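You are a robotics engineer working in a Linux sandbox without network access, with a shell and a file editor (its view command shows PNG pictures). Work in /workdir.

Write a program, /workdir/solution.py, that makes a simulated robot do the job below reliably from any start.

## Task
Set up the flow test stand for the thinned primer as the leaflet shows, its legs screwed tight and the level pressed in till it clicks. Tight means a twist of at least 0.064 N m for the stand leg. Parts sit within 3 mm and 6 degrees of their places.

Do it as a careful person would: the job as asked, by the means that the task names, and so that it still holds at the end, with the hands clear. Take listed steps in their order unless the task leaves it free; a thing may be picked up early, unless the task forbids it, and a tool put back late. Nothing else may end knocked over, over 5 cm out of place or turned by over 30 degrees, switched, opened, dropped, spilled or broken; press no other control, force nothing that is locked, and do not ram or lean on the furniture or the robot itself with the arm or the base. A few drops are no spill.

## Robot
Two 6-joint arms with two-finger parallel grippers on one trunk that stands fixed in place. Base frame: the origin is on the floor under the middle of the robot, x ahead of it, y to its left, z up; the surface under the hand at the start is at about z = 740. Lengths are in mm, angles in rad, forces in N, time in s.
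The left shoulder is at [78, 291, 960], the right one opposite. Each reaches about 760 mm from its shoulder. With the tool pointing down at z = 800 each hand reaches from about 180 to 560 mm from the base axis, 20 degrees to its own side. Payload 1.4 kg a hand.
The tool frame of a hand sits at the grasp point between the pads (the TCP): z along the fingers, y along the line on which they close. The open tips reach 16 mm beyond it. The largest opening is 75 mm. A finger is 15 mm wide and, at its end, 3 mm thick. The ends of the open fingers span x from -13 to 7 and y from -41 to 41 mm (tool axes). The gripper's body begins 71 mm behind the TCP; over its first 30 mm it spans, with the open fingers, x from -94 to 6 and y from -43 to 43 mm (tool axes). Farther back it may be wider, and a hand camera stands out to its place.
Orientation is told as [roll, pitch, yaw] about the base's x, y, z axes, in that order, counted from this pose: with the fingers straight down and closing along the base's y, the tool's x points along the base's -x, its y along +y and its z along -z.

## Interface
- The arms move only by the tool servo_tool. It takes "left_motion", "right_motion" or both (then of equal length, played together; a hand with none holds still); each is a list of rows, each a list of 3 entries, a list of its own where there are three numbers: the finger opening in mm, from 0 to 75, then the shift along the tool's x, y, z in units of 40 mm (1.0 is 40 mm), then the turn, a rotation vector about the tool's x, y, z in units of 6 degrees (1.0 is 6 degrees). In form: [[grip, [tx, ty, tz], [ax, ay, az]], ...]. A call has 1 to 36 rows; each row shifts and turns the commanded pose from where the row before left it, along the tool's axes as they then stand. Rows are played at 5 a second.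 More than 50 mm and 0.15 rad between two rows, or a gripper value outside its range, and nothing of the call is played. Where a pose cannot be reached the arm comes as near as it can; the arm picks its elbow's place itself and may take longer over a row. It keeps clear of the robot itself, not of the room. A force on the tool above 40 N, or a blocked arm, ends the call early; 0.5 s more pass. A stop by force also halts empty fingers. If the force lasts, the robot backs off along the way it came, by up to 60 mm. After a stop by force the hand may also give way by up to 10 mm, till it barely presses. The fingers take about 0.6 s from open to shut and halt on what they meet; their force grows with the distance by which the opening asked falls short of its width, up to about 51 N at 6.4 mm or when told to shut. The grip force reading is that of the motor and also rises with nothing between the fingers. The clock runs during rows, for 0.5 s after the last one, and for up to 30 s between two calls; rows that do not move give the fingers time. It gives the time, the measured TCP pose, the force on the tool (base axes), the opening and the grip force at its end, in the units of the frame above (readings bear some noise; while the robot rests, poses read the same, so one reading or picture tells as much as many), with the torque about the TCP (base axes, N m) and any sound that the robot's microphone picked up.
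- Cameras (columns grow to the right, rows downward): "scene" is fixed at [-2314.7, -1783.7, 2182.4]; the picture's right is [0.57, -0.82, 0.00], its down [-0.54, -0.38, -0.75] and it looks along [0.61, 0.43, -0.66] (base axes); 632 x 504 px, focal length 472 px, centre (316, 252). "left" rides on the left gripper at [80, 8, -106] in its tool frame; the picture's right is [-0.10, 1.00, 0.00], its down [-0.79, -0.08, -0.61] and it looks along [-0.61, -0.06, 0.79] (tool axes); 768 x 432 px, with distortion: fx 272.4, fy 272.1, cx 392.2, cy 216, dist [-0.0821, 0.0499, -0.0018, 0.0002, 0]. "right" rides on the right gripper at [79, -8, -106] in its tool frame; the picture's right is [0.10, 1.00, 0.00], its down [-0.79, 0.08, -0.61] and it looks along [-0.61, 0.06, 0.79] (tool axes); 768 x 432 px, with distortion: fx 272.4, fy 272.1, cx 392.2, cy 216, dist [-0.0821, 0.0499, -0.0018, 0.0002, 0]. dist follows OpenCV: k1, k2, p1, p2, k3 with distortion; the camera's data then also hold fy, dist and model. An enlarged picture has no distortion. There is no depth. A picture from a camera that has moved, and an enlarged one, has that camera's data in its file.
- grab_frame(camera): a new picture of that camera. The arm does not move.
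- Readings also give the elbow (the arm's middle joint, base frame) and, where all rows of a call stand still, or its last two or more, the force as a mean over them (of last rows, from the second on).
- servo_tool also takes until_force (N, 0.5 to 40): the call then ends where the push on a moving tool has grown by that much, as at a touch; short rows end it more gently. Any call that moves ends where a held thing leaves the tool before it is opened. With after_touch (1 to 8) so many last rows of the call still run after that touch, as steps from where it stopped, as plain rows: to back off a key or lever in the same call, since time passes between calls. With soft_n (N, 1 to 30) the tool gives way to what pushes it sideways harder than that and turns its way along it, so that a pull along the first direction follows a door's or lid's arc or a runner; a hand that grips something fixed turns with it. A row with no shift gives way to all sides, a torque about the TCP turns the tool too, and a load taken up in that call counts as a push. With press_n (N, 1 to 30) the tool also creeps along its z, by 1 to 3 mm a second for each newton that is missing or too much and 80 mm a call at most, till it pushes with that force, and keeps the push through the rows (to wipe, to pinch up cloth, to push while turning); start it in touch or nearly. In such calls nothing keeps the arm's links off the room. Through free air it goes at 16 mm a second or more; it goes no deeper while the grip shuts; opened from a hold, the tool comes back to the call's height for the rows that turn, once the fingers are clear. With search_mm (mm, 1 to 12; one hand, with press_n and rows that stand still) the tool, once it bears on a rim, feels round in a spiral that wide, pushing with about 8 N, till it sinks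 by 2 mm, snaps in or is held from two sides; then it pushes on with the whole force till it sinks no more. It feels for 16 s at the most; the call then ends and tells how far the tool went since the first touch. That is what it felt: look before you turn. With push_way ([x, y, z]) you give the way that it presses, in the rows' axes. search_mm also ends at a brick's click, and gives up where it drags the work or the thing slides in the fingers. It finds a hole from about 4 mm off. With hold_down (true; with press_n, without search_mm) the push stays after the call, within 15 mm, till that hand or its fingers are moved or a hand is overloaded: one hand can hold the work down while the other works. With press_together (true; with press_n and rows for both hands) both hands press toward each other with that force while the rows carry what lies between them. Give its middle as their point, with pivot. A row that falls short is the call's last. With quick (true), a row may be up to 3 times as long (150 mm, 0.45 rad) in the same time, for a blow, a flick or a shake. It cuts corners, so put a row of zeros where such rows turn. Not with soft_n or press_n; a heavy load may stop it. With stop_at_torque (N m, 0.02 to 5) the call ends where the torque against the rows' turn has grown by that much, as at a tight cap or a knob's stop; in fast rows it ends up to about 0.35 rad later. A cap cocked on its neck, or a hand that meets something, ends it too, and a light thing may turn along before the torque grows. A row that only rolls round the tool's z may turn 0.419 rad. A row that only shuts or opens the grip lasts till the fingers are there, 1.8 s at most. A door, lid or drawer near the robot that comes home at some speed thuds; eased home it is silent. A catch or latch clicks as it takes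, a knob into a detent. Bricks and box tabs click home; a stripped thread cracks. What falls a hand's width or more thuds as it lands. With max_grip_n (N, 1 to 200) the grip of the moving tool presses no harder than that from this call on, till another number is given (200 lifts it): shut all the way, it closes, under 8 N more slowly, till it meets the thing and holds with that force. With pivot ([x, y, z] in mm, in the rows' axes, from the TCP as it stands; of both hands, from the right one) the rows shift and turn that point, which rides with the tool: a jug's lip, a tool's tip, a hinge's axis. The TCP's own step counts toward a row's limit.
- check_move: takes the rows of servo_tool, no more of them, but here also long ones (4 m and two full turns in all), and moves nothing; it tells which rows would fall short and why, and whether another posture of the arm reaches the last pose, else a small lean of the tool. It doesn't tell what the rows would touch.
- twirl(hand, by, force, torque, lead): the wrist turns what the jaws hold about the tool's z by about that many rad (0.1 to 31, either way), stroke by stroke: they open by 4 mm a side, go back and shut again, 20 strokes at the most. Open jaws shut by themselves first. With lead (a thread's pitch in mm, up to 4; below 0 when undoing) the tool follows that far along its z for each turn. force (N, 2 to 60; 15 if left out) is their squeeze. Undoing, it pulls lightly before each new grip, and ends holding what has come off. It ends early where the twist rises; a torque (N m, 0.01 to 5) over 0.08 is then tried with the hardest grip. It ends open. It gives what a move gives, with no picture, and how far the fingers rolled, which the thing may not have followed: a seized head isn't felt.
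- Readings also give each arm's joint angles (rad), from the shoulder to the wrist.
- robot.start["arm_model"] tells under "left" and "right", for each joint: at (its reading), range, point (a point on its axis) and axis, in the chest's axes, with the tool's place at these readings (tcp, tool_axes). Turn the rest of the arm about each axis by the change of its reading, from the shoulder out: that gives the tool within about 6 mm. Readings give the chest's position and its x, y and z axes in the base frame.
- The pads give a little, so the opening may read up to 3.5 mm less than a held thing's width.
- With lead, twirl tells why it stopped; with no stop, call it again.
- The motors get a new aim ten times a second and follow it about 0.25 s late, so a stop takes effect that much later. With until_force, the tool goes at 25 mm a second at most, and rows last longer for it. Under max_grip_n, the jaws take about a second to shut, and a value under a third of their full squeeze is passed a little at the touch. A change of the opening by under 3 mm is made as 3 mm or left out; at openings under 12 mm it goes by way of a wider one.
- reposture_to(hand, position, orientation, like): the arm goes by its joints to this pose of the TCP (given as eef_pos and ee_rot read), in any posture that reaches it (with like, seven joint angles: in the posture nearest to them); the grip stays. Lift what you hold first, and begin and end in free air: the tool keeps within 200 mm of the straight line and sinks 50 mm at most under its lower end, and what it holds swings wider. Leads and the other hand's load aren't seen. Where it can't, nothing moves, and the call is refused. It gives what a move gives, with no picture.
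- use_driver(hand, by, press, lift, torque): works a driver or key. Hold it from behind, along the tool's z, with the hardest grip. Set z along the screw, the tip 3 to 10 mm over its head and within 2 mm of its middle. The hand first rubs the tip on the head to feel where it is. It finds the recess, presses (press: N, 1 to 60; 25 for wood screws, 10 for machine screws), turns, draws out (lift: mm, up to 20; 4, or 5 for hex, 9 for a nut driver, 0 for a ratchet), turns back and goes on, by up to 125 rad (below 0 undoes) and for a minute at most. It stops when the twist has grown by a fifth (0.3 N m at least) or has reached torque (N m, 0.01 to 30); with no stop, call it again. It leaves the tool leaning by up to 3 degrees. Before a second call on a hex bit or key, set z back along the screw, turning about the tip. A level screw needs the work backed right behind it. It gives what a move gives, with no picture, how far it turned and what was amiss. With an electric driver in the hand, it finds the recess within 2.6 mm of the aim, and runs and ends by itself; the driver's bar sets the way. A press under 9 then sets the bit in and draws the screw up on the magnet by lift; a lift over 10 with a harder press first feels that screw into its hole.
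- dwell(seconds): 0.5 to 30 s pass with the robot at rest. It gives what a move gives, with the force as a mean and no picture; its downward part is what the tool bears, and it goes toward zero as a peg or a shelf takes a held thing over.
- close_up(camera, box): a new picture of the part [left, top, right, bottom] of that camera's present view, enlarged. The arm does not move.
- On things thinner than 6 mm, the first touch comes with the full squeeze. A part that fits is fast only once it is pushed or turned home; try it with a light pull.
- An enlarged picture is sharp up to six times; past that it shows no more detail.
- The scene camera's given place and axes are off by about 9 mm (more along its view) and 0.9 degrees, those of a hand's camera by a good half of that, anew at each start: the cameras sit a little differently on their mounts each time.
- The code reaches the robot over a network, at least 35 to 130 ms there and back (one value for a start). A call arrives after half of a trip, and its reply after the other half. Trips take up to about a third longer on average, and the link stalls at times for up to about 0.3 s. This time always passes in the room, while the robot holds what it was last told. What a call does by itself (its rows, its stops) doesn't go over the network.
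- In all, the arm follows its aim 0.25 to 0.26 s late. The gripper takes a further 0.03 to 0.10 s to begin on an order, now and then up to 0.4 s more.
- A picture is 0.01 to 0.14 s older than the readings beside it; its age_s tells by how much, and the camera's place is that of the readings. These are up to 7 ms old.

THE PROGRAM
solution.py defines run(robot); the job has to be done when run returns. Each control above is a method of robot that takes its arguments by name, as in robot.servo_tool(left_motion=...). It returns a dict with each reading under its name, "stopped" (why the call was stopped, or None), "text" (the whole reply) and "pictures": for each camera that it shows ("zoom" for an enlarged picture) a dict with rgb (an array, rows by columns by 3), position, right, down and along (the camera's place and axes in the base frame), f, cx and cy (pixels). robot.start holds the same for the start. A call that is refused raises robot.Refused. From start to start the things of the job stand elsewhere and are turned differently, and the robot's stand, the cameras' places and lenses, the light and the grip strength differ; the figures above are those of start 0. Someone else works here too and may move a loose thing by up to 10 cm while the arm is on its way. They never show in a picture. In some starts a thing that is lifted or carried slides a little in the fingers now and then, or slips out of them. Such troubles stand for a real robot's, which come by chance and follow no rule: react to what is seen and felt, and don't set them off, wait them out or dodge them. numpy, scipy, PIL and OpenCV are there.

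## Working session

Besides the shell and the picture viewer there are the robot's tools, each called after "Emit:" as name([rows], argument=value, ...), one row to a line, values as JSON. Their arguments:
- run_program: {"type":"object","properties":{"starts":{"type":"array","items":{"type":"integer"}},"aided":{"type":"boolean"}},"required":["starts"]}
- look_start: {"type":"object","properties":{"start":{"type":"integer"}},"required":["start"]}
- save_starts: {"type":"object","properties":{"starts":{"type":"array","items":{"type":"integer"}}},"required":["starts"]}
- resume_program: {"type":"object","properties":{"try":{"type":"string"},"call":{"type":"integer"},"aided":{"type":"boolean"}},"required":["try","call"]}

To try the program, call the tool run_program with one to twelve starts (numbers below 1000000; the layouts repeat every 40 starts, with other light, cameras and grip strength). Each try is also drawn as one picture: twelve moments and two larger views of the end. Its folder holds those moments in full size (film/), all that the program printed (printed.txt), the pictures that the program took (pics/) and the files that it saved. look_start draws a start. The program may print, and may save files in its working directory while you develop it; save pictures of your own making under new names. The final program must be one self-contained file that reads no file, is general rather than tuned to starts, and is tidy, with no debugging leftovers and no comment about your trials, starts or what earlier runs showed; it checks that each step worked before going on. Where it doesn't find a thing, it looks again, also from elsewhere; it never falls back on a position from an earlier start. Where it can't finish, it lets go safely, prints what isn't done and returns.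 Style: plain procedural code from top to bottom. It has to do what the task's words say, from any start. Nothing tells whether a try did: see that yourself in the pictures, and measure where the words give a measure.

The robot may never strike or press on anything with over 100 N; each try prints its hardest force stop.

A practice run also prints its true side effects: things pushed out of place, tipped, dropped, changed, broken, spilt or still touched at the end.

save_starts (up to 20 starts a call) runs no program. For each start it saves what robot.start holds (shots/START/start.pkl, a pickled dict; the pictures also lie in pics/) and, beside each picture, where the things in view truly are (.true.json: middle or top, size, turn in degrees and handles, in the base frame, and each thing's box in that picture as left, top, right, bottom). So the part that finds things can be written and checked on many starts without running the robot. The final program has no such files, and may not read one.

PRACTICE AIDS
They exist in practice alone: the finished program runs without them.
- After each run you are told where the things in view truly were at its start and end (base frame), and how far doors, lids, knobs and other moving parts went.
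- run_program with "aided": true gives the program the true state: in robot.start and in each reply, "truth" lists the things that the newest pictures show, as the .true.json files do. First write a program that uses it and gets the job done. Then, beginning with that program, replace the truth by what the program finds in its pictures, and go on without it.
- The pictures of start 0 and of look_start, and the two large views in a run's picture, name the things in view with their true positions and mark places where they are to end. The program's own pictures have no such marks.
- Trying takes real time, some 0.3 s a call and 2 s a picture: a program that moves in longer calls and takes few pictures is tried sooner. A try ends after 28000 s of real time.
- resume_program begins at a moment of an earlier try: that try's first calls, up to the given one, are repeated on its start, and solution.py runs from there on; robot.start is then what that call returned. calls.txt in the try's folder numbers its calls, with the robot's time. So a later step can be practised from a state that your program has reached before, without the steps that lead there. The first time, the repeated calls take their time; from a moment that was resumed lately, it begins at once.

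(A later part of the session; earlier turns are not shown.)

```bash
cd /workdir; cat src/50_seeing.py src/58_parts.py src/60_finding.py
```

```text
# ---------------------------------------------------------------- pictures, and fitting drawings to their edges

FULL_VIEW = (0, 0, 768, 432)


def snap(hand, box=FULL_VIEW):
    """A picture of a part of the hand camera's view."""
    shot = STATE["robot"].close_up(camera=hand, box=[int(round(side)) for side in box])["pictures"]["zoom"]
    return develop(hand, shot)


def develop(hand, shot):
    arm = ARMS[hand]
    if "lens" not in arm:
        T = shift(*shot["position"])
        T[:3, :3] = Rotation.from_matrix(np.c_[shot["right"], shot["down"], shot["along"]]).as_matrix()
        arm["lens"] = inv(links(hand, arm["q"])[6]) @ T
    tones = cv2.GaussianBlur(np.sqrt(shot["rgb"].astype(np.float32) + 4), (0, 0), 0.8)
    grain = np.median(norm(tones[::3, 2::3] - tones[::3, :-2:3][:, :tones[0, 2::3].shape[0]], axis=2)) / 2
    T = tool(hand)
    return dict(hand=hand, rgb=shot["rgb"], tones=tones, faint=0.1 + 1.5 * grain, f=shot["f"],
                middle=np.array([shot["cx"], shot["cy"]]) - 0.5, size=np.array(tones.shape[1::-1]),
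                cam=T @ arm["lens"], gap=arm["gap"], others=forearm(other(hand)))


def project(pic, points):
    """Pixels and depths of points."""
    own = (points - pic["cam"][:3, 3]) @ pic["cam"][:3, :3]
    return own[..., :2] / np.maximum(own[..., 2:], 1e-3) * pic["f"] + pic["middle"], own[..., 2]


def framed(pic, points, border=3):
    pixels, depth = project(pic, points)
    return (depth > 15) & (pixels > border).all(-1) & (pixels < pic["size"] - 1 - border).all(-1)


def in_the_way(pic):
    """The parts of the robot that may hide things in this picture."""
    hand = gripper(pic["cam"] @ inv(ARMS[pic["hand"]]["lens"]), pic["gap"] - 0.8)
    hand[0]["solids"] = PALM
    for finger in hand[1:]:
        finger["T"] = finger["T"] @ shift(0.4, 0, 0.4) @ np.diag([1.03, 1.12, 1, 1])
    return hand + pic["others"]


def edges(things, pic, blockers, stride=4.0):
    """Points and directions of the things' edges that the picture shows."""
    eye, found = pic["cam"][:3, 3], [np.zeros((0, 6))]
    for thing in things:
        own_eye = carry(inv(thing["T"]), eye)[0]
        curves = []
        for solid in thing["solids"]:
            if solid["drawn"]:
                away = norm((solid["low"] + solid["high"]) / 2 - own_eye)
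                curves += outline(solid, own_eye, max(0.8, stride * away / pic["f"]))
        if curves:
            E = np.vstack(curves)
            found.append(np.c_[carry(thing["T"], E[:, :3]), E[:, 3:] @ thing["T"][:3, :3].T])
    E = np.vstack(found)
    E = E[framed(pic, E[:, :3])]
    return E[~hidden(blockers, eye, E[:, :3])]


def crossings(pic, pixels, normals, reach):
    """Offsets and strengths of the four best edges that cross each normal."""
    offsets = np.arange(-reach - 1, reach + 1.01, 0.5)
    sideways = normals[:, None, ::-1] * [1.5, -1.5]
    grid = pixels[:, None] + offsets[:, None] * normals[:, None]
    a, b, c = (cv2.remap(pic["tones"], (grid + side * sideways).astype(np.float32), None, cv2.INTER_LINEAR,
                         borderMode=cv2.BORDER_REPLICATE) for side in (-1, 0, 1))
    mean, slant = (a + b + c) / 3, (c - a)[:, 2:-2] / 3
    rise = mean[:, 2:] - mean[:, :-2]
    rise = np.sqrt(np.einsum("ijk,ijk->ij", rise, rise))
    peaks = (rise[:, 1:-1] > rise[:, :-2]) & (rise[:, 1:-1] >= rise[:, 2:])
    peaks = peaks * (rise[:, 1:-1] - 1.2 * np.sqrt(np.einsum("ijk,ijk->ij", slant, slant)))
    best, row = np.argsort(-peaks, axis=1)[:, :4], np.arange(len(pixels))[:, None]
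    a, b, c = (rise[row, best + i] for i in range(3))
    strength = np.clip(peaks[row, best] / pic["faint"] - 0.5, 0, None)
    return (offsets[best + 2] + np.clip(0.25 * (a - c) / np.minimum(a - 2 * b + c, -1e-6), -0.3, 0.3),
            strength / (strength + 1))


def measure(pic, E, about, doubt):
    """How edge points move in the picture with a step, and where edges truly lie; in units of tolerance."""
    pixels, depth = project(pic, E[:, :3])
    ahead = project(pic, E[:, :3] + 0.1 * E[:, 3:])[0] - pixels
    normals = ahead[:, ::-1] * [1, -1] / (norm(ahead, axis=1)[:, None] + 1e-9)
    scale = (pic["f"] / depth)[:, None]
    push = np.c_[normals, -np.sum(normals * (pixels - pic["middle"]), 1) / pic["f"]] @ pic["cam"][:3, :3].T * scale
    J = np.c_[push, np.cross(E[:, :3] - about, push)]
    wander = np.sqrt(np.percentile(np.einsum("ij,jk,ik->i", J, doubt, J), 80))
    offsets, strength = crossings(pic, pixels, normals, round(np.clip(2.5 * wander + 2, 3, 36)))
    tolerance = np.hypot(0.6, 0.13 * scale)
    return J / tolerance, offsets / tolerance, strength


def best_step(J, offsets, strength, expected, prior, doubt, tries):
    """The step that lays most edge points on edges, sought from many beginnings."""
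    def match(steps, width, rows=slice(None)):
        miss = (offsets[rows] - (steps @ J[rows].T)[..., None]).astype(np.float32) / np.float32(width)
        return strength[rows] / (1 + miss * miss) ** 2

    known = inv(prior)
    wander = np.sqrt(np.mean(np.einsum("ij,jk,ik->i", J, doubt, J)))
    steps = np.zeros((1, 6))
    if tries > 1:
        few = DICE.permutation(len(J))[:200]
        steps = DICE.normal(size=(60 * tries, 6)) @ np.linalg.cholesky(doubt).T * DICE.uniform(0.3, 1.4, (60 * tries, 1))
        merit = match(steps, 1.5 + 0.2 * wander, few).max(2).sum(1)
        steps = np.vstack([np.zeros(6), steps[np.argsort(-merit)[:tries]]])
    squares = (J[:, :, None] * J[:, None]).reshape(-1, 36)
    worth = 0.25 / max(1.0, len(J) / 500) ** 0.5
    for width in np.geomspace(2 + 0.25 * wander, 1.5, 7):
        weights = match(steps, width) ** 2
        target = (weights * offsets).sum(2) / (weights.sum(2) + 1e-12)
        weight = np.sqrt(weights.max(2)) * worth * (1.5 / width) ** 2
        sure = (weight @ squares).reshape(-1, 6, 6)
        steps = np.linalg.solve(sure + known, ((weight * target) @ J + known @ expected)[..., None])[..., 0]
    fits = match(steps, 1.5).max(2)
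    i = np.argmax(worth * fits.sum(1) - 0.5 * np.einsum("ij,jk,ik->i", steps - expected, known, steps - expected))
    return steps[i], sure[i], fits[i].mean()


def fit(things, pics, prior, about, blockers, rounds=3, tries=12, stride=4.0):
    """The motion that lays the things' edges on the pictures' edges, its information, the fit's quality and size."""
    total, sure, quality, count = np.eye(4), np.zeros((6, 6)), 0.0, 0
    doubt = prior
    for turn in range(rounds):
        moved = [dict(thing, T=total @ thing["T"]) for thing in things]
        pivot = carry(total, about)[0]
        found = [(pic, edges(moved, pic, blockers(pic, moved), stride)) for pic in pics]
        found = [measure(pic, E, pivot, doubt) for pic, E in found if len(E)]
        count = sum(len(f[0]) for f in found)
        if count < 15:
            return total, np.zeros((6, 6)), 0.0, count
        expected = step_between(total @ shift(*about), shift(*about))
        step, sure, quality = best_step(*(np.vstack(f) for f in zip(*found)), expected, prior, doubt,
                                        tries if turn < rounds - 1 else 1)
        total = motion(step, pivot) @ total
        doubt = inv(sure / 30 + 4 * inv(doubt))
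    return total, sure, quality, count


def scenery(*but):
    return [thing for name, thing in THINGS.items() if name not in but]


def find_lens(hand, pics):
    """Finds the camera's true place on the hand from the fingers' outline."""
    arm = ARMS[hand]
    for prior in (spread(5, 0.006), spread(1, 0.004)):
        pics = [dict(pic, cam=arm["lens"]) for pic in pics]
        fingers = [dict(finger, solids=[FINGER_EDGES]) for finger in gripper(np.eye(4), pics[0]["gap"])[1:]]
        T, _, quality, _ = fit(fingers, pics, prior, arm["lens"][:3, 3], lambda pic, moved: [], 4, 30, 3.0)
        arm["lens"] = inv(T) @ arm["lens"]
    return quality


def locate(pics, rounds=3, tries=8):
    """Finds where the pictures of one hand were taken from, by the fixed things that they show."""
    hand = pics[0]["hand"]
    arm, T = ARMS[hand], tool(hand)
    for pic in pics:
        pic["cam"] = T @ arm["lens"]
    marks = [thing for thing in THINGS.values() if thing.get("fixed")]
    rest = [thing for thing in THINGS.values() if not thing.get("fixed")]
    fixed, sure, quality, count = fit(marks, pics, tool_doubt(hand), T[:3, 3],
                                      lambda pic, moved: moved + rest + in_the_way(pic), rounds, tries, 5.0)
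    if quality < 0.25 or count < 60:
        return 0.0
    seen = inv(fixed) @ T
    for pic in pics:
        pic["cam"] = seen @ arm["lens"]
    STATE["sightings"].append((hand, arm["q"], pushing(hand), seen, inv(sure + inv(spread(30, 0.2)))))
    calibrate()
    arm["miss"] = arm["q"], step_between(true_links(hand, arm["q"], pushing(hand))[6], seen)
    return quality


def fit_part(part, pics, prior, known, about=None, tries=12):
    """The part's pose that fits the pictures best, and how well it fits."""
    about = carry(part["T"], part["middle"])[0] if about is None else about
    moved, _, quality, _ = fit([part], pics, prior, about,
                               lambda pic, moved: moved + known + in_the_way(pic), 4, tries, 4.0)
    return moved @ part["T"], quality


# ---------------------------------------------------------------- the loose parts

# Colours as hue, width of hue, least and most saturation, and most brightness.
SHINY, GREY, BLACK = (0, 181, 0, 1, 1), (0, 181, 0, 0.33, 1), (0, 181, 0, 0.5, 0.17)
RED, YELLOW, LIME = (3, 17, 0.5, 1, 1), (45, 20, 0.42, 1, 1), (70, 18, 0.4, 1, 1)
BRASS, BLUE, BROWN = (37, 19, 0.42, 1, 1), (212, 25, 0.3, 1, 1), (25, 20, 0.3, 1, 1)


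def part(solids, colour, marks=(), is_round=True, streaks=(), **more):
    """A part with its colour, and with marks of other colours: each a colour and points on its surface."""
    points = skin(solids, 7)
    middle = Z * points[:, 2].max() / 2
    return dict(more, solids=solids, skin=points, middle=middle, size=norm(points - middle, axis=1).max(),
                colour=colour, marks=marks, round=is_round, streaks=streaks)


def patch(x, y, z, r):
    return np.array([(x + r * np.cos(a), y + r * np.sin(a), z) for a in np.arange(12) * np.pi / 6])


ANY_WAY = (0, 90, 180, 270)
SIDEWAYS = (np.pi / 2, -np.pi / 2)
WATCH_SIDES = ([(x, 0, 3, 14.5, way, 44) for x in (-17, 0, 17) for way in (0, np.pi)]
               + [(0, y, 3, 14.5, way, 60) for y in (-9, 0, 9) for way in SIDEWAYS])

# Each part: the squeeze that it needs, the tilts (degrees) at which it rests, those at which it may be set down.
PARTS = {
    "leaflet": part(LEAFLET, GREY, is_round=False, rests=[0], hints=[(240.0, 0, 130)]),
    "ring": part(RING, BLACK, [(BRASS, patch(*SOCKET, 10.8, 7.5))], False, force=200, rests=[0], stops=[0],
                 hints=[(*RING_PEG, 24.0)],
                 grips=grips([(46, 0, 0, 8, way, 44) for way in SIDEWAYS], headings=HEADINGS)),
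    "leg": part(LEG, SHINY, streaks=[turned([(r, 3), (r, 108)]) for r in (1.7, 5)], force=30, rests=[0, 9, 89], stops=[0, 89], hints=[(*peg, 68.0) for peg in LEG_PEGS],
                grips=grips([(0, 0, 81, 110, 0, 18)], ANY_WAY)),
    "sieve": part(SIEVE, RED, force=15, rests=[0, 12, 53, 90, 180], stops=[0, 53, 90],
                  grips=grips([(0, 0, 12, 28, 0, 58)], ANY_WAY)),
    "stopwatch": part(WATCH, YELLOW, [(RED, patch(-14, 10, 18.1, 2.5))], False, force=25, rests=[0], stops=[0],
                      grips=grips(WATCH_SIDES)),
    "cup": part(CUP, GREY, force=30, rests=[0, 48, 82, 180], stops=[0, 82, 48],
                grips=grips([(0, 0, 50, 66, 0, 58)], ANY_WAY)),
    "beaker": part(BEAKER, GREY, force=15, rests=[0, 90, 180], stops=[0, 90],
                   grips=grips([(0, 0, 40, 60, 0, 52)] + [(25, 0, 44, 60, way, 2) for way in SIDEWAYS], ANY_WAY)),
    "level": part(LEVEL, BRASS, [(LIME, patch(0, 0, 21.1, 6.5))], force=25, rests=[0, 50, 90, 180], stops=[90, 110],
                  grips=grips([(0, 0, 8.5, 20.5, 0, 22)], ANY_WAY)),
}
LOOSE = ["leaflet", "sieve", "stopwatch", "ring", "leg 1", "leg 2", "leg 3", "beaker", "cup", "level"]


# ---------------------------------------------------------------- finding the bench and the things on it

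def tint(pic, colour):
    """Where the picture has that colour."""
    if colour not in pic:
        rgb = cv2.GaussianBlur(pic["rgb"].astype(np.float32) / 255, (0, 0), 0.8)
        h, s, v = np.moveaxis(cv2.cvtColor(rgb, cv2.COLOR_RGB2HSV), 2, 0)
        hue, width, least, most, light = colour
        s = s * (s * v > 0.07)
        pic[colour] = np.float32((np.abs((h - hue + 180) % 360 - 180) < width) & (least <= s) & (s <= most) & (v <= light))
    return pic[colour]


def lookup(pic, image, points):
    """The image's values where the points appear."""
    u, v = np.moveaxis(np.clip(project(pic, points)[0].round(), 0, pic["size"] - 1).astype(int), -1, 0)
    return image[v, u] * framed(pic, points, 0)


def find_bench(pics):
    """Puts the bench frame roughly in place by the blue plate and the brown boards beside it."""
    x, y = np.meshgrid(np.arange(-100, 1200, 8.0), np.arange(-900, 900, 8.0), indexing="ij")
    ground = carry(STATE["base"], np.stack([x, y, 748 + 0 * x], -1))
    blue, brown = (np.mean([lookup(pic, tint(pic, colour), ground) for pic in pics], 0) for colour in (BLUE, BROWN))
    u, v = np.meshgrid(*[np.arange(-344, 345, 8.0)] * 2, indexing="ij")

    def stamp(solids, turn):
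        own = carry(spin(2, -turn), np.stack([u, v, 5 + 0 * u], -1)).reshape(-1, 3)
        d = np.min([distance(dict(s, planes=s["planes"][s["planes"][:, 2] == 0]), own) for s in solids], 0)
        return np.select([d < 0, d < 25], [1, -0.5]).reshape(u.shape).astype(np.float32)

    best = (0, None)
    for turn in np.radians(np.arange(-90, 91, 4)):
        merit = (cv2.filter2D(blue, -1, stamp(BASE_PLATE[:1], turn))
                 + 0.3 * cv2.filter2D(brown, -1, stamp([LEG_TRAY[0], HOLDER_STRIP[0]], turn)))
        i = np.unravel_index(merit.argmax(), merit.shape)
        if merit[i] > best[0]:
            best = merit[i], shift(x[i], y[i], 740) @ spin(2, turn)
    if best[0] < 120:
        return False
    STATE["base"] = inv(best[1])
    STATE["errors"][:] = 0
    STATE["doubt"] = np.diag(np.r_[12, 12, 4, 0.002, 0.002, 0.04, ERRORS[6:]] ** 2)
    STATE["sightings"].clear()
    for name, solids in (("plate", BASE_PLATE), ("leg tray", LEG_TRAY), ("holders", HOLDER_STRIP),
                         ("gun tray", GUN_TRAY)):
        THINGS[name] = dict(solids=solids, T=np.eye(4), fixed=True, board=True)
    THINGS.update(room=dict(solids=ROOM, T=np.eye(4)), gun=dict(solids=SPRAY_GUN, T=np.eye(4)))
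    return True


def ridges(tones, faint):
    """How clearly an edge passes each pixel, for eight directions of its normal."""
    dx, dy = (cv2.Sobel(tones, -1, *order, scale=0.125) for order in ((1, 0), (0, 1)))
    rises = np.array([norm(dx * np.cos(a) + dy * np.sin(a), axis=2) for a in np.arange(8) * np.pi / 8], np.float32)
    strength = np.clip((rises - 1.5 * np.roll(rises, 4, 0)) / np.float32(faint) - 0.5, 0, None)
    return strength / (strength + 1.5)


def covered(pic, things):
    """Where in the picture the things are."""
    u, v = np.meshgrid(*(np.arange(1.5, n, 4) for n in pic["size"]))
    rays = np.stack([u - pic["middle"][0], v - pic["middle"][1], pic["f"] + 0 * u], -1) * 1500 / pic["f"]
    mask = hidden(things, pic["cam"][:3, 3], carry(pic["cam"], rays.reshape(-1, 3))).reshape(u.shape)
    return cv2.dilate(cv2.resize(mask.astype(np.float32), tuple(pic["size"])), np.ones((5, 5)))


def off_boards(pic):
    """Where the picture shows none of the boards, and where none of their edges."""
    if "plain" not in pic:
        boards = [thing for thing in THINGS.values() if "board" in thing]
        pic["plain"] = 1 - covered(pic, boards), np.ones(pic["size"][::-1], np.float32)
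        for pixel in project(pic, edges(boards, pic, boards, 1.5)[:, :3])[0]:
            cv2.circle(pic["plain"][1], pixel.round().astype(int), 2, 0.0, -1)
    return pic["plain"]


def spots(part, pics, known):
    """Points in space at which the pictures show something like the part that no known thing accounts for."""
    size = part["size"]
    x0, x1, y0, y1 = BENCH_TOP
    grid = np.stack(np.meshgrid(np.arange(x0, x1 - 100, min(size / 2.5, 12)), np.arange(y0, y1, min(size / 2.5, 12)),
                                [12.0, 28, 48, 72, 105, 140]), -1).reshape(-1, 3)
    votes, voices = np.zeros(len(grid)), np.full(len(grid), 0.6)
    for pic in pics:
        eye, robot = pic["cam"][:3, 3], in_the_way(pic)
        bare, unlined = off_boards(pic)
        clear = unlined * (1 - covered(pic, [thing for thing in known if "board" not in thing] + robot))
        like = cv2.blur(tint(pic, part["colour"]), (3, 3))
        if part["colour"] not in (RED, BLACK):
            like *= cv2.dilate(unlined * ridges(pic["tones"], pic["faint"]).max(0), np.ones((5, 5))) * (0.6 + 0.4 * bare)
        like += sum(2 * tint(pic, colour) for colour, _ in part["marks"])
        rows = np.flatnonzero(framed(pic, grid))
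        rows = rows[~hidden(known + robot, eye, grid[rows])]
        for total, image in ((votes, like * clear), (voices, clear)):
            total[rows] += lookup(pic, cv2.GaussianBlur(image, (0, 0), 0.5 * min(size, 50) * pic["f"] / eye[2]), grid[rows])
    merit = votes / voices * (1 - grid[:, 2] / 400)
    while merit.max() > 0.04:
        spot = grid[merit.argmax()]
        yield spot
        merit[norm((grid - spot) * [1, 1, 0.6], axis=1) < min(1.2 * size, 45)] = 0


def aimed(pic, part, spot, known):
    """What a picture tells around a spot, as seen straight on: eight layers of edges, then one for each colour."""
    eye = pic["cam"][:3, 3]
    ahead = (spot - eye) / norm(spot - eye)
    right = np.cross(pic["cam"][:3, 1], ahead)
    right /= norm(right)
    pace = max(part["size"] / 26, 0.6)
    view = dict(cam=shift(*eye), f=norm(spot - eye) / pace, middle=np.array([64, 64]), size=np.array([128, 128]))
    view["cam"][:3, :3] = np.c_[right, np.cross(ahead, right), ahead]
    u, v = np.meshgrid(*[np.arange(-64, 64) * pace] * 2)
    plane = spot + u[..., None] * right + v[..., None] * view["cam"][:3, 1]
    before = (eye + (plane[::2, ::2] - eye) * (1 - 0.3 * part["size"] / norm(spot - eye))).reshape(-1, 3)
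    shown = framed(pic, before) & ~hidden(known + in_the_way(pic), eye, before)
    shown = cv2.erode(cv2.resize(shown.reshape(64, 64).astype(np.float32), (128, 128)), np.ones((3, 3)))
    pixels = project(pic, plane)[0].astype(np.float32)
    detail = pic["f"] / view["f"]

    def warped(image):
        return cv2.remap(cv2.GaussianBlur(image, (0, 0), 0.4 * detail), pixels, None, cv2.INTER_LINEAR,
                         borderMode=cv2.BORDER_REPLICATE)

    bare, unlined = off_boards(pic)
    lines = ridges(warped(pic["tones"]), 0.5 * pic["faint"] * min(detail, 1))
    lines = np.array([cv2.blur(cv2.dilate(layer, np.ones((2, 2))), (2, 2), anchor=(0, 0)) for layer in lines])
    usual = np.array([cv2.GaussianBlur(layer, (0, 0), 6) for layer in lines])
    lines = (lines - 0.08 - (usual + usual.mean(0)) / 2) * (warped(unlined) if detail < 3 else 1)
    own = tint(pic, part["colour"])
    colours = [warped((part["colour"] not in (SHINY, GREY)) * 0.4 * own * bare - 0.6 * (1 - own))]
    colours += [warped(tint(pic, colour)) - 0.3 for colour, _ in part["marks"]]
    return dict(view, layers=(np.concatenate([lines, colours]) * shown).ravel(), shown=shown[44:84, 44:84].mean(),
                worth=shown[44:84, 44:84].mean() * min(detail, 1.5))


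def likeness(part, T, view, offsets):
    """How much the view looks like the part at this pose, shifted by each of the offsets."""
    thing = dict(part, T=T)
    E = np.vstack([edges([thing], view, [thing], 4.0), edges([dict(solids=part["streaks"], T=T)], view, [], 4.0)])
    pixels = project(view, E[:, :3])[0]
    du, dv = (project(view, E[:, :3] + 0.1 * E[:, 3:])[0] - pixels).T
    paint = [carry(T, part["middle"] + 0.9 * (part["skin"][::len(part["skin"]) // 25] - part["middle"]))]
    for _, points in part["marks"]:
        points = carry(T, points)
        paint.append(points[~hidden([thing], view["cam"][:3, 3], points)])
    layers = [np.round(np.arctan2(du, -dv) * 8 / np.pi) % 8] + [[8 + i] * len(p) for i, p in enumerate(paint)]
    cells = np.concatenate(layers) * 128 ** 2 + np.vstack([pixels, project(view, np.vstack(paint))[0]]).round() @ [1, 128]
    middle = carry(T, part["middle"])
    moves = (project(view, middle + offsets)[0] - project(view, middle)[0]).round() @ [1, 128]
    return view["layers"].take((cells + moves[:, None]).astype(int), mode="clip").sum(1)


def views_of(part, spot, pics, known):
    """The best four views of a spot."""
    views = [aimed(pic, part, spot, known) for pic in pics if framed(pic, spot[None], -40)[0]]
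    return sorted(views, key=lambda view: -view["worth"])[:4]


def poses_at(part, spot, views, leans):
    """The poses near a spot that look most like the part, no two of them turned alike; the best first."""
    steps = np.arange(-9, 10) * max(part["size"] / 16, 1.2)
    found = []
    for lean in np.radians(leans):
        headings = np.linspace(0, 360, 1 + int(max(24, 0.7 * part["size"]) * (np.sin(lean) if part["round"] else 1)), False)
        for T in resting(part, *spot[:2], np.radians(headings), lean):
            floors = spot[2] - carry(T, part["middle"])[0, 2] + np.arange(-12, 13, 6)
            offsets = np.stack(np.meshgrid(steps, steps, np.r_[0, 3, 6, 12, 18, floors[floors > 20]]), -1).reshape(-1, 3)
            merit = sum(likeness(part, T, view, offsets) for view in views) - 0.3 * np.minimum(offsets[:, 2], 30)
            found.append((merit.max(), shift(*offsets[merit.argmax()]) @ T))
    poses, axes = [], np.s_[:3, 2 * part["round"]:3]
    for merit, T in sorted(found, key=lambda pose: -pose[0]):
        if all(norm((T - better)[axes]) > 0.2 for _, better in poses):
            poses.append((merit, T))
    return poses


def settled(part, T):
    """The pose made true to the way that the part rests, where it comes close to that."""
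    middle, leans = carry(T, part["middle"])[0], np.radians(part["rests"])
    error = leans[np.abs(leans - tilt(T)).argmin()] - tilt(T)
    heading = spin(2, np.arctan2(T[1, 2], T[0, 2]))
    if abs(error) < 0.06:
        T = motion(np.r_[0, 0, 0, error * heading[:3, 1]], middle) @ T
    if part["round"] and np.sin(tilt(T)) > 0.1:
        T = shift(*T[:3, 3]) @ heading @ spin(1, tilt(T))
    points = carry(T, part["skin"])
    floors = [thing for thing in THINGS.values() if "skin" not in thing]
    gap = clearance(np.eye(4)[None], points[points[:, 2] < points[:, 2].min() + 1.5], floors, 10)[0]
    return shift(0, 0, -gap * (abs(gap) < 4.5)) @ T


def proof(part, pics, known, tries):
    """How sure it is that the part stands near its pose, and that pose as fitted to the pictures."""
    T, quality = fit_part(part, pics, spread(max(part["size"] / 20, 2), 0.1), known, tries=tries)
    if clearance(T[None], part["middle"][None], known, 1)[0] < 0:
        return 0.0, T
    alike = sum(likeness(part, T, view, np.zeros((1, 3)))[0]
                for view in views_of(part, carry(T, part["middle"])[0], pics, known))
    return max(alike, 0) * (3 * (quality - 0.25) if part["streaks"] else quality - 0.15), T


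def best_pose(part, spot, pics, known, leans, effort):
    """How sure it is that the part lies near a spot, and its pose there."""
    views = views_of(part, spot, pics, known)
    poses = poses_at(part, spot, views, leans) if views else []
    found = [proof(dict(part, T=T), pics, known, effort + 2) for merit, T in poses[:effort]
             if merit > max(0.6 * poses[0][0], 5)]
    for _ in range(effort // 3 if found else 0):
        found.append(proof(dict(part, T=max(found, key=lambda pose: pose[0])[1]), pics, known, effort + 2))
    return max(found, key=lambda pose: pose[0], default=(0.0, shift(*spot)))
```

```bash
cd /workdir; cat src/55_planning.py
```

```text
# ---------------------------------------------------------------- keeping clear of things

TIP_SKIN = skin(FINGER[:3], 4.5)
ROOT_SKIN = skin(FINGER[3:], 8)
BODY_SKINS = [skin(PALM[:1], 10), skin(PALM[1:], 18), skin(CAMERA, 14)]
ARM_BONES = [(1, np.array([[264.0, 0, 0]]), 55), (2, np.linspace((60, 0, 50), (200, 0, 60), 4), 50),
             (3, np.array([[0.0, 0, 0], [74, 0, 0], [74, 0, 50]]), 52)]


def obstacles(hand, *but):
    return scenery(*but) + forearm(other(hand)) + [dict(solids=CHEST, T=STATE["base"])]


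def elbow_room(hand, q, gap, things, enough):
    """How far the fingertips, and the rest of the hand and arm, keep from the things at each set of joint angles."""
    frames = true_links(hand, q)
    T = frames[6]
    fingers = [T @ np.diag([1, side, 1, 1]) @ shift(0, gap / 2, 0) for side in (1, -1)]
    tips = [clearance(F, TIP_SKIN, things, enough[0]) for F in fingers]
    body = ([clearance(F, ROOT_SKIN, things, enough[1]) for F in fingers]
            + [clearance(T, points, things, enough[1] + 1) - 1 for points in BODY_SKINS]
            + [clearance(frames[link], points, things, enough[1] + r) - r for link, points, r in ARM_BONES])
    return np.min(tips, 0), np.min(body, 0)


def leeway(hand, q, things):
    """How far the arm and what it holds keep from the things at each set of joint angles, and where the tool is."""
    arm = ARMS[hand]
    T = true_links(hand, q)[6]
    least = np.minimum(*elbow_room(hand, q, arm["gap"], things, (30, 30)))
    if arm["holds"]:
        name, grasp = arm["holds"]
        least = np.minimum(least, clearance(T @ grasp, THINGS[name]["skin"], things, 30))
    return least, T[:, :3, 3]


def travel(hand, goal, speed=36.0):
    """Takes the tool to a pose by a way that keeps clear of everything."""
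    arm = ARMS[hand]
    STATE["errand"] = [(hand, goal)]
    things = obstacles(hand, *(arm["holds"] or ())[:1])
    start, end = arm["q"], true_joints(hand, goal)[0]
    (first, last), (here, there) = leeway(hand, np.array([start, end]), things)

    def narrowest(a, b):
        """The least leeway on a stretch, not counting the closeness that its ends bring with them."""
        key = a.tobytes() + b.tobytes()
        if key not in known:
            least, places = leeway(hand, np.linspace(a, b, 3 + int(np.abs(a - b).max() / 0.04)), things)
            excused = np.minimum(first + 0.15 * norm(places - here, axis=1), last + 0.15 * norm(places - there, axis=1))
            known[key] = np.where(least < excused - 2, least, 30).min()
        return known[key]

    def stations(T):
        inward = carry(STATE["base"], SHOULDERS[hand])[0] - T[:3, 3]
        inward = inward * [1, 1, 0] / norm(inward[:2])
        poses = [T] + [shift(*(up * Z + back * inward)) @ T @ shift(0, 0, -out)
                       for up in (0, 50, 110, 180, 260) for back, out in ((0, 0), (0, 50), (70, 0), (150, 0))][1:]
        q, room = true_joints(hand, np.array(poses))
        return q[1:][room[1:] > 0.03]

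    known, home = {}, true_joints(hand, rest_pose(hand))[0]
    ways = [[start, a, b, end] for a in [start, *stations(tool(hand))] for b in [end, *stations(goal)]]
    ways += [[a, b, home, c, d] for a, b, c, d in ways]
    ways.sort(key=lambda way: norm(np.diff(way, axis=0) * [2, 2, 1.5, 1, 1, 0.5], axis=1).sum())
    for margin, pace in ((26, speed), (14, speed / 2), (5, speed / 3), (1, speed / 4)):
        for way in ways:
            stretches = [(a, b) for a, b in zip(way, way[1:]) if a is not b]
            if all(narrowest(a, b) > margin for a, b in stretches[:1] + stretches[:0:-1]):
                return follow(hand, [b for a, b in stretches], pace)
    raise Trouble(f"the {hand} arm finds no free way")


def park(*hands):
    """Takes the hands out of each other's way, to where they overlook the bench."""
    for hand in hands:
        if norm(WEIGHTS * step_between(tool(hand), rest_pose(hand))) > 25:
            travel(hand, rest_pose(hand))


def rest_pose(hand):
    side = 1 if hand == "left" else -1
    return STATE["base"] @ hand_pose(280, side * 270, 1030, 0.1, 0.0)


# ---------------------------------------------------------------- choosing grips

PAD = hull([(x, y, z) for x, z in ((5.5, 14.5), (-3.5, 14.5), (-27, -11), (5.5, -11)) for y in (-50, 50)])
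HEADINGS = spin(2, np.radians(np.arange(0, 360, 15)))


def grips(zones, ways=(0,), headings=HEADINGS[:1]):
    """Tool frames in a part's frame, by the finger gap, with how well each holds.

    A zone is a line along the part's axis, midway between the fingers: its place in the part's frame,
    its lower and upper end, the heading of the hand, and the width between the fingers.
    The ways are the tilts of the part (degrees) for which the hand comes from above.
    """
    found = {}
    for (x, y, low, high, heading, width), way in product(zones, np.radians(ways)):
        zone = shift(x, y, (low + high) / 2) @ spin(2, heading) @ spin(1, -way)
        half = (high - low) / 2
        lines = carry(spin(1, way), [(side, 0, z) for side in (-2, 2) for z in np.arange(0.25 - half, half, 0.5)])
        top = abs(np.cos(way)) * half
        for pitch, depth in product(np.radians(np.arange(-30, 71, 10)), (6.5, 10, 17) if top > 1 else (4.5, 8, 14)):
            G = hand_pose(0, 0, 0, pitch, 0)
            tries = shift(np.arange(-22.0, 23), 0, top - depth - carry(G, PAD["corners"])[:, 2].min()) @ G
            inside = distance(PAD, carry(inv(tries), lines).reshape(-1, 3)).reshape(len(tries), 2, -1)
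            touch = np.clip(-inside, 0, 1.5).sum(2).min(1) / 3
            deep = carry(inv(tries), (0, 0, top - 3))[:, 0, 2] < -4
            i = np.argmax(np.convolve(np.minimum(touch, 14) - 9 * deep, [1, 2, 3, 2, 1], "same"))
            if touch[i] > 3:
                found.setdefault(width, []).extend((H @ zone @ tries[i], min(touch[i], 12) / 6) for H in headings)
    return {width: tuple(np.array(column) for column in zip(*rows)) for width, rows in found.items()}


def slanted_grips(part):
    """Pinches across the level's head with the hand far forward and rolled, so that its camera clears the bench."""
    points, found = skin(part["solids"], 2), {}
    points = carry(part["T"], points[points[:, 2] > 8])
    for pitch, heading, roll in product(np.arange(40, 76, 2.5), range(-50, 51, 10), range(-90, 91, 10)):
        T = hand_pose(0, 0, 0, np.radians(pitch), np.radians(heading)) @ spin(2, np.radians(roll))
        own = points @ T[:3, :3]
        a, b = (own[side * own[:, 1] > (side * own[:, 1]).max() - 0.4].mean(0) for side in (1, -1))
        askew = norm((a - b)[::2]) / (a - b)[1]
        if askew < 0.4:
            found.setdefault(round((a - b)[1]), []).extend(
                (inv(part["T"]) @ shift(0, 0, up) @ T @ shift(*(a + b) / 2 - (-1, 0, ahead)), 1 - ahead / 5 - up / 3 - askew)
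                for ahead, up in ((4, 0), (8, 0), (8, 2), (10, 1.5)))
    return {width: tuple(np.array(column) for column in zip(*rows)) for width, rows in found.items()}


def backed(T, height):
    """Tool frames drawn back upward, the way that the open fingers come to a part."""
    way = Z - T[..., 2:3, 1] * T[..., :3, 1]
    way = height * way / (norm(way, axis=-1, keepdims=True) + 1e-9)
    return shift(*np.moveaxis(way, -1, 0)) @ T


def rate(hand, T, gap, things, heights=(0, 14, 32, 55), slack=0.0):
    """How well the hand can stand at each pose and come to it from above; -99 where it cannot."""
    shape, T = T.shape[:-2], T.reshape(-1, 4, 4)
    good = np.flatnonzero((T[:, 2, 2] < 0.2) & (np.abs(T[:, 2, 1]) < 0.55 + 0.3 * slack))
    worst = np.ones((3, len(T)))
    for height in heights:
        room = true_joints(hand, backed(T[good], height))[1]
        worst[0, good] = np.minimum(worst[0, good], room / 0.3)
        good = good[room > 0.06 - 0.02 * slack]
    for height in heights:
        if len(good):
            tips, body = elbow_room(hand, true_joints(hand, backed(T[good], height))[0], gap, things, (3.5, 15))
            worst[1:, good] = np.minimum(worst[1:, good], [(tips + slack) / (3.5 + slack), (body + slack) / (15 + slack)])
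            good = good[(tips + slack > 0.8) & (body + slack > 3)]
    wrist = true_joints(hand, T[good])[0][:, 4:]
    merit = np.full(len(T), -99.0)
    merit[good] = (np.sqrt(worst[:, good]).sum(0) * 1.5 - 0.8 * (tilt(T[good]) - 2.75) ** 2
                   - 2 * T[good, 2, 1] ** 2 - wrist ** 2 @ [0.2, 0.05])
    for _, pose in filter(lambda errand: errand[0] == hand, STATE["shunned"]):
        unlike = np.sum((T - pose)[:, :2, 3] ** 2, 1) / 70 ** 2 + np.sum((T - pose)[:, :3, :3] ** 2, (1, 2)) / 0.4
        merit -= 1.2 * np.exp(-unlike)
    return merit.reshape(shape)


def turns_of(part):
    """The turns that leave a part as it is."""
    return HEADINGS if part["round"] else np.eye(4)[None]


def chances(name, T, spare=8, slack=0.0, choice=None):
    """For each hand and grip in turn: how well it takes or leaves the part at this pose, and the tool in its frame."""
    part, merits, tools = THINGS[name], [], []
    for hand, (width, (G, hold)) in product(HANDS, (choice or part["grips"]).items()):
        G = G[None] if choice else turns_of(part)[:, None] @ G
        things = obstacles(hand, name)
        merit = rate(hand, T @ G, width + spare, things + [dict(part, T=T)], slack=slack)
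        good = merit > -50
        merit[good] = np.minimum(merit[good], rate(hand, T @ G[good], width, things, (0,), slack))
        merit += hold / 2
        merits.append(merit.max(0))
        tools += [dict(hand=hand, width=width, grip=G[turn, i]) for i, turn in enumerate(merit.argmax(0))]
    return np.concatenate(merits) + STATE["whim"] * DICE.normal(size=len(tools)) / 3, tools


def any_grip(name):
    """The best way to get hold of a part that is hard to get at."""
    part = THINGS[name]
    for spare, slack, slanted in ((8, 0, False), (5, 1, False), (7, 1, True), (5, 2.5, False), (5, 2.5, True)):
        if not slanted or name == "level":
            merits, tools = chances(name, part["T"], spare, slack, slanted_grips(part) if slanted else None)
            if merits.max() > -20:
                return tools[merits.argmax()]
    raise Trouble(f"no hand can get at the {name}")


def resting(part, x, y, heading, lean, floor=0.0):
    """A part's frame where it rests with its middle over a point, leaning toward the heading."""
    T = spin(2, heading) @ spin(1, lean) @ shift(*-part["middle"])
    return shift(x, y, floor - carry(T, part["skin"])[..., 2].min(-1)) @ T


def free_spots(name):
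    """Places on the bench with room for a part and the hand, the handiest first."""
    x, y = np.meshgrid(np.arange(-190, 250, 20.0), np.arange(-370, 380, 20.0))
    spots = shift(x.ravel(), y.ravel(), 4)
    size = norm(THINGS[name]["skin"] - THINGS[name]["middle"], axis=1).max()
    room = clearance(spots, np.array([[0, 0, 0], [0, 0, 20.0]]), scenery(name, "room"), size + 60) - size
    spots = spots[room > 15, :3, 3]
    merit = (room[room > 15] - 0.2 * norm(spots - carry(STATE["base"], (340, 0, 740)), axis=1)
             + 10 * STATE["whim"] * DICE.normal(size=len(spots)))
    for _ in range(4):
        spot = spots[merit.argmax()]
        merit[norm(spots - spot, axis=1) < 110] -= 1000
        yield spot[:2]


def next_move(name, goals):
    """The first move of the best way to bring a part to one of the goals, with up to two stops in between."""
    part = THINGS[name]
    first, tools = chances(name, part["T"])
    ends = np.array([chances(name, goal)[0] - 0.2 * (goal - goals[0])[2, 3] for goal in goals])
    last = ends.max(0)
    if (first + last).max() > 0:
        best = (first + last).argmax()
        return dict(tools[best], goal=goals[ends[:, best].argmax()], final=True)
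    if min(first.max(), last.max()) < -20:
        return None
    stops, merits = [], []
    for x, y in free_spots(name):
        for lean in np.radians(part["stops"]):
            for heading in np.radians(np.arange(0, 360, 30) if lean or not part["round"] else [0]):
                stops.append(resting(part, x, y, heading, lean))
                merits.append(chances(name, stops[-1])[0])
        M = np.array(merits)
        there, onward = (M + first).max(1), (M + last).max(1)
        between = (M[:, None] + M).max(2)
        ways = np.minimum(there, np.maximum(onward, np.minimum(between, onward).max(1) - 4))
        if ways.max() > 6:
            break
    if ways.max() < -4:
        return None
    best = np.argmax(ways + 0.1 * (there + np.maximum(onward, 0)))
    return dict(tools[(M[best] + first).argmax()], goal=stops[best], final=False)
```

```bash
cd /workdir; cat src/70_handling.py
```

```text
# ---------------------------------------------------------------- looking closely

def box_around(hand, points, margin):
    """The part of a hand camera's view that shows these points."""
    own = carry(inv(tool(hand) @ ARMS[hand]["lens"]), points)
    slopes = own[:, :2] / np.maximum(own[:, 2:], 10)
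    r2 = np.minimum(np.sum(slopes ** 2, 1, keepdims=True), 2)
    pixels = slopes * (1 - 0.082 * r2 + 0.05 * r2 ** 2) * 272 + (392, 216)
    low, high = (np.clip(corner, 0, FULL_VIEW[2:]) for corner in (pixels.min(0) - margin, pixels.max(0) + margin))
    half = np.array([16, 9]) * np.clip(((high - low) / (32, 18)).max(), 5, 24)
    middle = np.clip((low + high) / 2, half, FULL_VIEW[2:] - half)
    return np.r_[middle - half, middle + half]


def shape(name):
    return carry(THINGS[name]["T"], THINGS[name]["skin"])


def carry_along():
    """Moves the held parts with the hands that hold them."""
    for hand, arm in ARMS.items():
        if arm["holds"]:
            THINGS[arm["holds"][0]]["T"] = tool(hand) @ arm["holds"][1]


def look(hand, points, margin=25, wide=True):
    """Located pictures of these points and of what lies around them."""
    carry_along()
    pics = [snap(hand, box_around(hand, points, margin))] + ([snap(hand)] if wide else [])
    locate(pics)
    carry_along()
    return pics


def refit(name, pics, prior, about=None):
    """Fits a part to the pictures and tells how well it fits."""
    THINGS[name]["T"], quality = fit_part(THINGS[name], pics, prior, scenery(name), about)
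    return quality


def refit_held(hand, pics):
    """Finds how a part lies between the fingers, where it may have slid down."""
    name, _ = ARMS[hand]["holds"]
    part, T = THINGS[name], tool(hand)
    axes = np.kron(np.eye(2), T[:3, :3])
    prior = axes @ spread([2.5, 1, 2.5], [0.015, 0.07, 0.015]) @ axes.T
    best, quality = part["T"], 0.0
    for slide in (0, 6, 12, 18):
        fitted = fit_part(dict(part, T=shift(0, 0, -slide) @ part["T"]), pics, prior, scenery(name), T[:3, 3], 16)
        if fitted[1] > quality + 0.03:
            best, quality = fitted
    part["T"] = best
    ARMS[hand]["holds"] = name, inv(T) @ best
    if quality < 0.2:
        raise Trouble(f"the {name} is not to be seen between the fingers")
    return quality


def inspect(name, hand, prior, settle=True):
    """Looks closely at a part that rests near the hand."""
    pics = look(hand, shape(name))
    if refit(name, pics, prior) < 0.27:
        raise Trouble(f"the {name} is not where it should be")
    if settle:
        THINGS[name]["T"] = settled(THINGS[name], THINGS[name]["T"])
        refit(name, pics, spread([1.5, 1.5, 0.1], [0.002, 0.002, 0.02]))
    return pics


# ---------------------------------------------------------------- taking and setting down

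def bearing(hand):
    """The upward force on the tool."""
    return STATE["reply"][hand + "_contact_force"][2]


def relax(hand):
    """Takes the push out of the motors."""
    play(hand, [ARMS[hand]["q"]])


def let_go(hand, gap):
    relax(hand)
    carry_along()
    ARMS[hand]["holds"] = None
    set_grip(hand, gap)


def rise(hand, height):
    """Draws the hand back upward, slowly at first, as far as the arm allows."""
    start = tool(hand)
    poses = [shift(0, 0, up) @ start if ARMS[hand]["holds"] else backed(start, up) for up in np.arange(12, height, 6)]
    poses = np.array(poses)[np.cumprod(true_joints(hand, np.array(poses))[1] > -0.01) > 0]
    for part, speed in ((poses[:1], 4.0), (poses[1:], 14.0)):
        if len(part):
            follow(hand, line(hand, part[-1]), speed)


def come_down(hand, pose):
    """Lowers the open hand to a pose from above."""
    for height, within in ((28, 2.5), (12, 1.5), (0, 1.0)):
        glide(hand, backed(pose, height), within, rounds=5)
        if bearing(hand) > 6:
            raise Trouble(f"the {hand} hand meets something on its way down")
    if norm(WEIGHTS * step_between(tool(hand), pose)) > 4.5:
        raise Trouble(f"the {hand} hand does not get to its place")


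def take(name, move):
    hand, part = move["hand"], THINGS[name]
    STATE["heard"] = ""
    set_grip(hand, move["width"] + 16)
    travel(hand, backed(part["T"] @ move["grip"], 55))
    inspect(name, hand, spread([4, 4, 1], [0.02, 0.02, 0.1]))
    pose = part["T"] @ move["grip"]
    gaps = np.minimum(move["width"] + np.array([16, 12, 8, 5]), 75)
    merits = np.array([rate(hand, pose, gap, obstacles(hand), slack=3.0) for gap in gaps]) + 0.02 * gaps
    if merits.max() < -20:
        raise Trouble(f"the {name} lies otherwise than it seemed")
    if merits.argmax():
        set_grip(hand, gaps[merits.argmax()])
    come_down(hand, pose)
    set_grip(hand, 0, part["force"])
    if abs(ARMS[hand]["gap"] + 1 - move["width"]) > 3.5:
        raise Trouble(f"the fingers missed the {name}")
    grasp = inv(tool(hand)) @ part["T"]
    grasp[1, 3] = inv(move["grip"])[1, 3]
    ARMS[hand]["holds"] = name, grasp
    rise(hand, 55)


def facing(hand, goal):
    """The goal, turned so that the hand gets there best with the part as it lies in the fingers."""
    name, grasp = ARMS[hand]["holds"]
    goals = goal @ turns_of(THINGS[name])
    merit = rate(hand, goals @ inv(grasp), ARMS[hand]["gap"] + 8, obstacles(hand, name), slack=2.5)
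    if merit.max() < -50:
        raise Trouble(f"the {name} lies badly in the fingers")
    return goals[merit.argmax()]


def check_hold(hand, goal):
    """Looks how the held part truly hangs, and tells how far above its goal."""
    name, _ = ARMS[hand]["holds"]
    carry_along()
    if hidden(scenery(name), (tool(hand) @ ARMS[hand]["lens"])[:3, 3], shape(name)).mean() < 0.6:
        refit_held(hand, look(hand, np.vstack([shape(name), carry(goal, THINGS[name]["skin"])]), 12))
    return THINGS[name]["T"][2, 3] - goal[2, 3]


def hover(hand, goal, height, within):
    """Brings the held part over its goal."""
    grasp = ARMS[hand]["holds"][1]
    glide(hand, shift(0, 0, height) @ goal @ inv(grasp), within, grasp)


def sink(hand, goal):
    """Lowers the held part till it bears on something, and tells how far above its goal that is."""
    grasp = ARMS[hand]["holds"][1]
    heights = [(tool(hand) @ grasp)[2, 3] - goal[2, 3]]
    while heights[-1] > 0 and len(heights) < 60:
        nudge(hand, shift(0, 0, max(heights[-1] - 3, -1.5)) @ goal @ inv(grasp), grasp, False)
        heights.append((tool(hand) @ grasp)[2, 3] - goal[2, 3])
        patience = 2 if heights[-1] < 1.2 else 6
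        if bearing(hand) > 6 or len(heights) > patience and heights[-1] > heights[-1 - patience] - 1:
            break
    return heights[-1]


def tuck(hand, goal):
    """Dips the tipped stopwatch into its brackets well clear of their walls, and slides it into their corner."""
    grasp, corner = ARMS[hand]["holds"][1], np.sign(goal[:2, 2])
    depth = 15.5 - carry(goal, (*corner * (29, 21), 0))[0, 2]
    above, *way = [shift(*out * corner, up) @ goal @ inv(grasp)
                   for out, up in ((-3, depth + 8), (-3, depth), (2, depth), (2, -0.5))]
    glide(hand, above, 1.2, grasp)
    follow(hand, line(hand, *way), 1.5, False)


def put(hand, goal, lead):
    """Sets the held part down at its goal; lead is the height from which it has to go straight down."""
    name, grasp = ARMS[hand]["holds"]
    goal = facing(hand, goal)
    travel(hand, shift(0, 0, lead + 25) @ goal @ inv(grasp))
    check_hold(hand, goal)
    for _ in range(6):
        hover(hand, goal, lead + 5, 2.0)
        check_hold(hand, goal)
        if name == "stopwatch" and lead:
            tuck(hand, goal)
        else:
            hover(hand, goal, lead + 2, 0.8)
        if sink(hand, goal) < 2:
            return
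        relax(hand)
        if check_hold(hand, goal) < 2:
            return
    raise Trouble(f"the {name} does not go into its place")


def leave(hand):
    let_go(hand, ARMS[hand]["gap"] + 9)
    rise(hand, 55)


def lay_down(hand):
    """Sets the held part on a free spot, in a way that it rests if the hand allows, or else as it hangs."""
    name, grasp = ARMS[hand]["holds"]
    part, headings = THINGS[name], np.radians(np.arange(0, 360, 30))
    leans = [(lean, 0) for lean in np.radians(part["stops"])] + [(tilt(tool(hand) @ grasp), up) for up in (0, 3, 8, 20)]
    for lean, up in leans:
        goals = np.concatenate([resting(part, x, y, headings, lean, up) for x, y in free_spots(name)])
        merit = rate(hand, goals[:, None] @ turns_of(part) @ inv(grasp), ARMS[hand]["gap"] + 8,
                     obstacles(hand, name), slack=1.0).max(1)
        if merit.max() > 0:
            return put(hand, goals[merit.argmax()], 0)
    raise Trouble(f"there is no room to set the {name} down")


def back_out(hand):
    """Draws the open hand out of a tight place, step by step the way that gives it the most room."""
    steps = np.array([motion(np.r_[6 * np.array(way), turn]) for way in product((-1, 0, 1), repeat=3)
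                      for turn in np.r_[np.zeros((1, 3)), 0.04 * np.eye(3), -0.04 * np.eye(3)]])
    things, way = obstacles(hand), [tool(hand)]
    while len(way) < 25:
        tries = way[-1] @ steps
        q, room = true_joints(hand, tries)
        least, places = leeway(hand, q, things)
        best = np.argmax(least + 3 * np.minimum(least - 2, 0) + places @ (0.6 * Z - 0.3 * way[-1][:3, 2])
                         + 200 * np.minimum(room - 0.08, 0))
        way.append(tries[best])
        if least[best] > 28:
            break
    follow(hand, line(hand, *way[1:]), 7.0)


def free_hands():
    """Lays down what the hands hold, and draws them back."""
    for hand, arm in ARMS.items():
        with suppress(Trouble):
            if arm["holds"] and arm["gap"] > 0.8:
                rise(hand, 60)
                lay_down(hand)
        with suppress(Trouble):
            if arm["holds"] or leeway(hand, arm["q"][None], obstacles(hand))[0][0] < 25:
                let_go(hand, arm["gap"] + 9)
                back_out(hand)


# ---------------------------------------------------------------- screwing a leg tight

def twist(hand, centre):
    """The torque on the tool about the upright through a point."""
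    reply = STATE["reply"]
    lever = STATE["base"][:3, :3].T @ (tool(hand)[:3, 3] - centre) / 1000
    return reply[hand + "_moment"][2] + np.cross(lever, reply[hand + "_contact_force"])[2]


def longest_stroke(name, hand):
    """The longest clockwise stroke about a leg: its merit, the hand, the tool poses, and at which to come and go."""
    G, hold = THINGS[name]["grips"][18]
    G = G[(hold > 1.8) & (G[:, 2, 2] < -0.6)]
    poses = shift(*THINGS[name]["T"][:3, 3]) @ spin(2, np.radians(np.arange(180, -180, -10)))[:, None] @ G
    things = scenery() + [dict(solids=CHEST, T=STATE["base"])]
    free, entry = rate(hand, poses, 32, things, (0,)) > 2.5, rate(hand, poses, 32, things)
    strokes = [(last - first + 0.1 * entry[first:last, g].max(), first, last, g)
               for g in range(len(G))
               for first, last in np.flatnonzero(np.diff(np.r_[0, free[:, g], 0])).reshape(-1, 2)]
    length, first, last, g = max(strokes, default=(0, 0, 1, 0))
    return length + 3 * STATE["whim"] * DICE.normal(), hand, poses[first:last, g], entry[first:last, g].argmax()


def screw_tight(name):
    """Turns a leg down its stud, stroke by stroke, till the fingers keep slipping on it under a firm twist."""
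    _, hand, stroke, entry = max((longest_stroke(name, hand) for hand in HANDS), key=lambda choice: choice[0])
    if len(stroke) < 4:
        raise Trouble(f"there is no room to turn the {name}")
    park(other(hand))
    set_grip(hand, 32)
    travel(hand, backed(stroke[entry], 45))
    look(hand, shape(name))
    come_down(hand, stroke[entry])
    at, turned_by, felt, firm = entry, 0, 0.0, 0.0
    while firm < 0.16 and turned_by < 1800:
        follow(hand, line(hand, *stroke[at::-1]), 38.0)
        glide(hand, stroke[0], 3.0)
        set_grip(hand, 0, 34)
        at = 0
        if abs(ARMS[hand]["gap"] - 17) > 2:
            let_go(hand, 32)
            break
        at = min(len(stroke), 5 if felt > 0.085 else 99) - 1
        follow(hand, line(hand, *(shift(0, 0, tool(hand)[2, 3] - stroke[0][2, 3] - 1) @ stroke[:at + 1])), 38.0, False)
        felt = twist(hand, THINGS[name]["T"][:3, 3])
        turned_by, firm = turned_by + 10 * at, max(firm + min(felt - 0.06, 0.1), 0)
        let_go(hand, 32)
    follow(hand, line(hand, *stroke[np.linspace(at, entry, 20).round().astype(int)]), 38.0)
    rise(hand, 55)
    if firm < 0.16:
        raise Trouble(f"the {name} does not get tight")
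    probe = dict(THINGS[name], T=shift(0, 0, -1.5) @ THINGS[name]["T"])
    T, quality = fit_part(probe, look(hand, shape(name)), spread([1, 1, 2], 0.01), scenery(name))
    if quality < 0.27 or T[2, 3] > PLATE_TOP + 1.8:
        raise Trouble(f"the {name} is not down on the plate")
```

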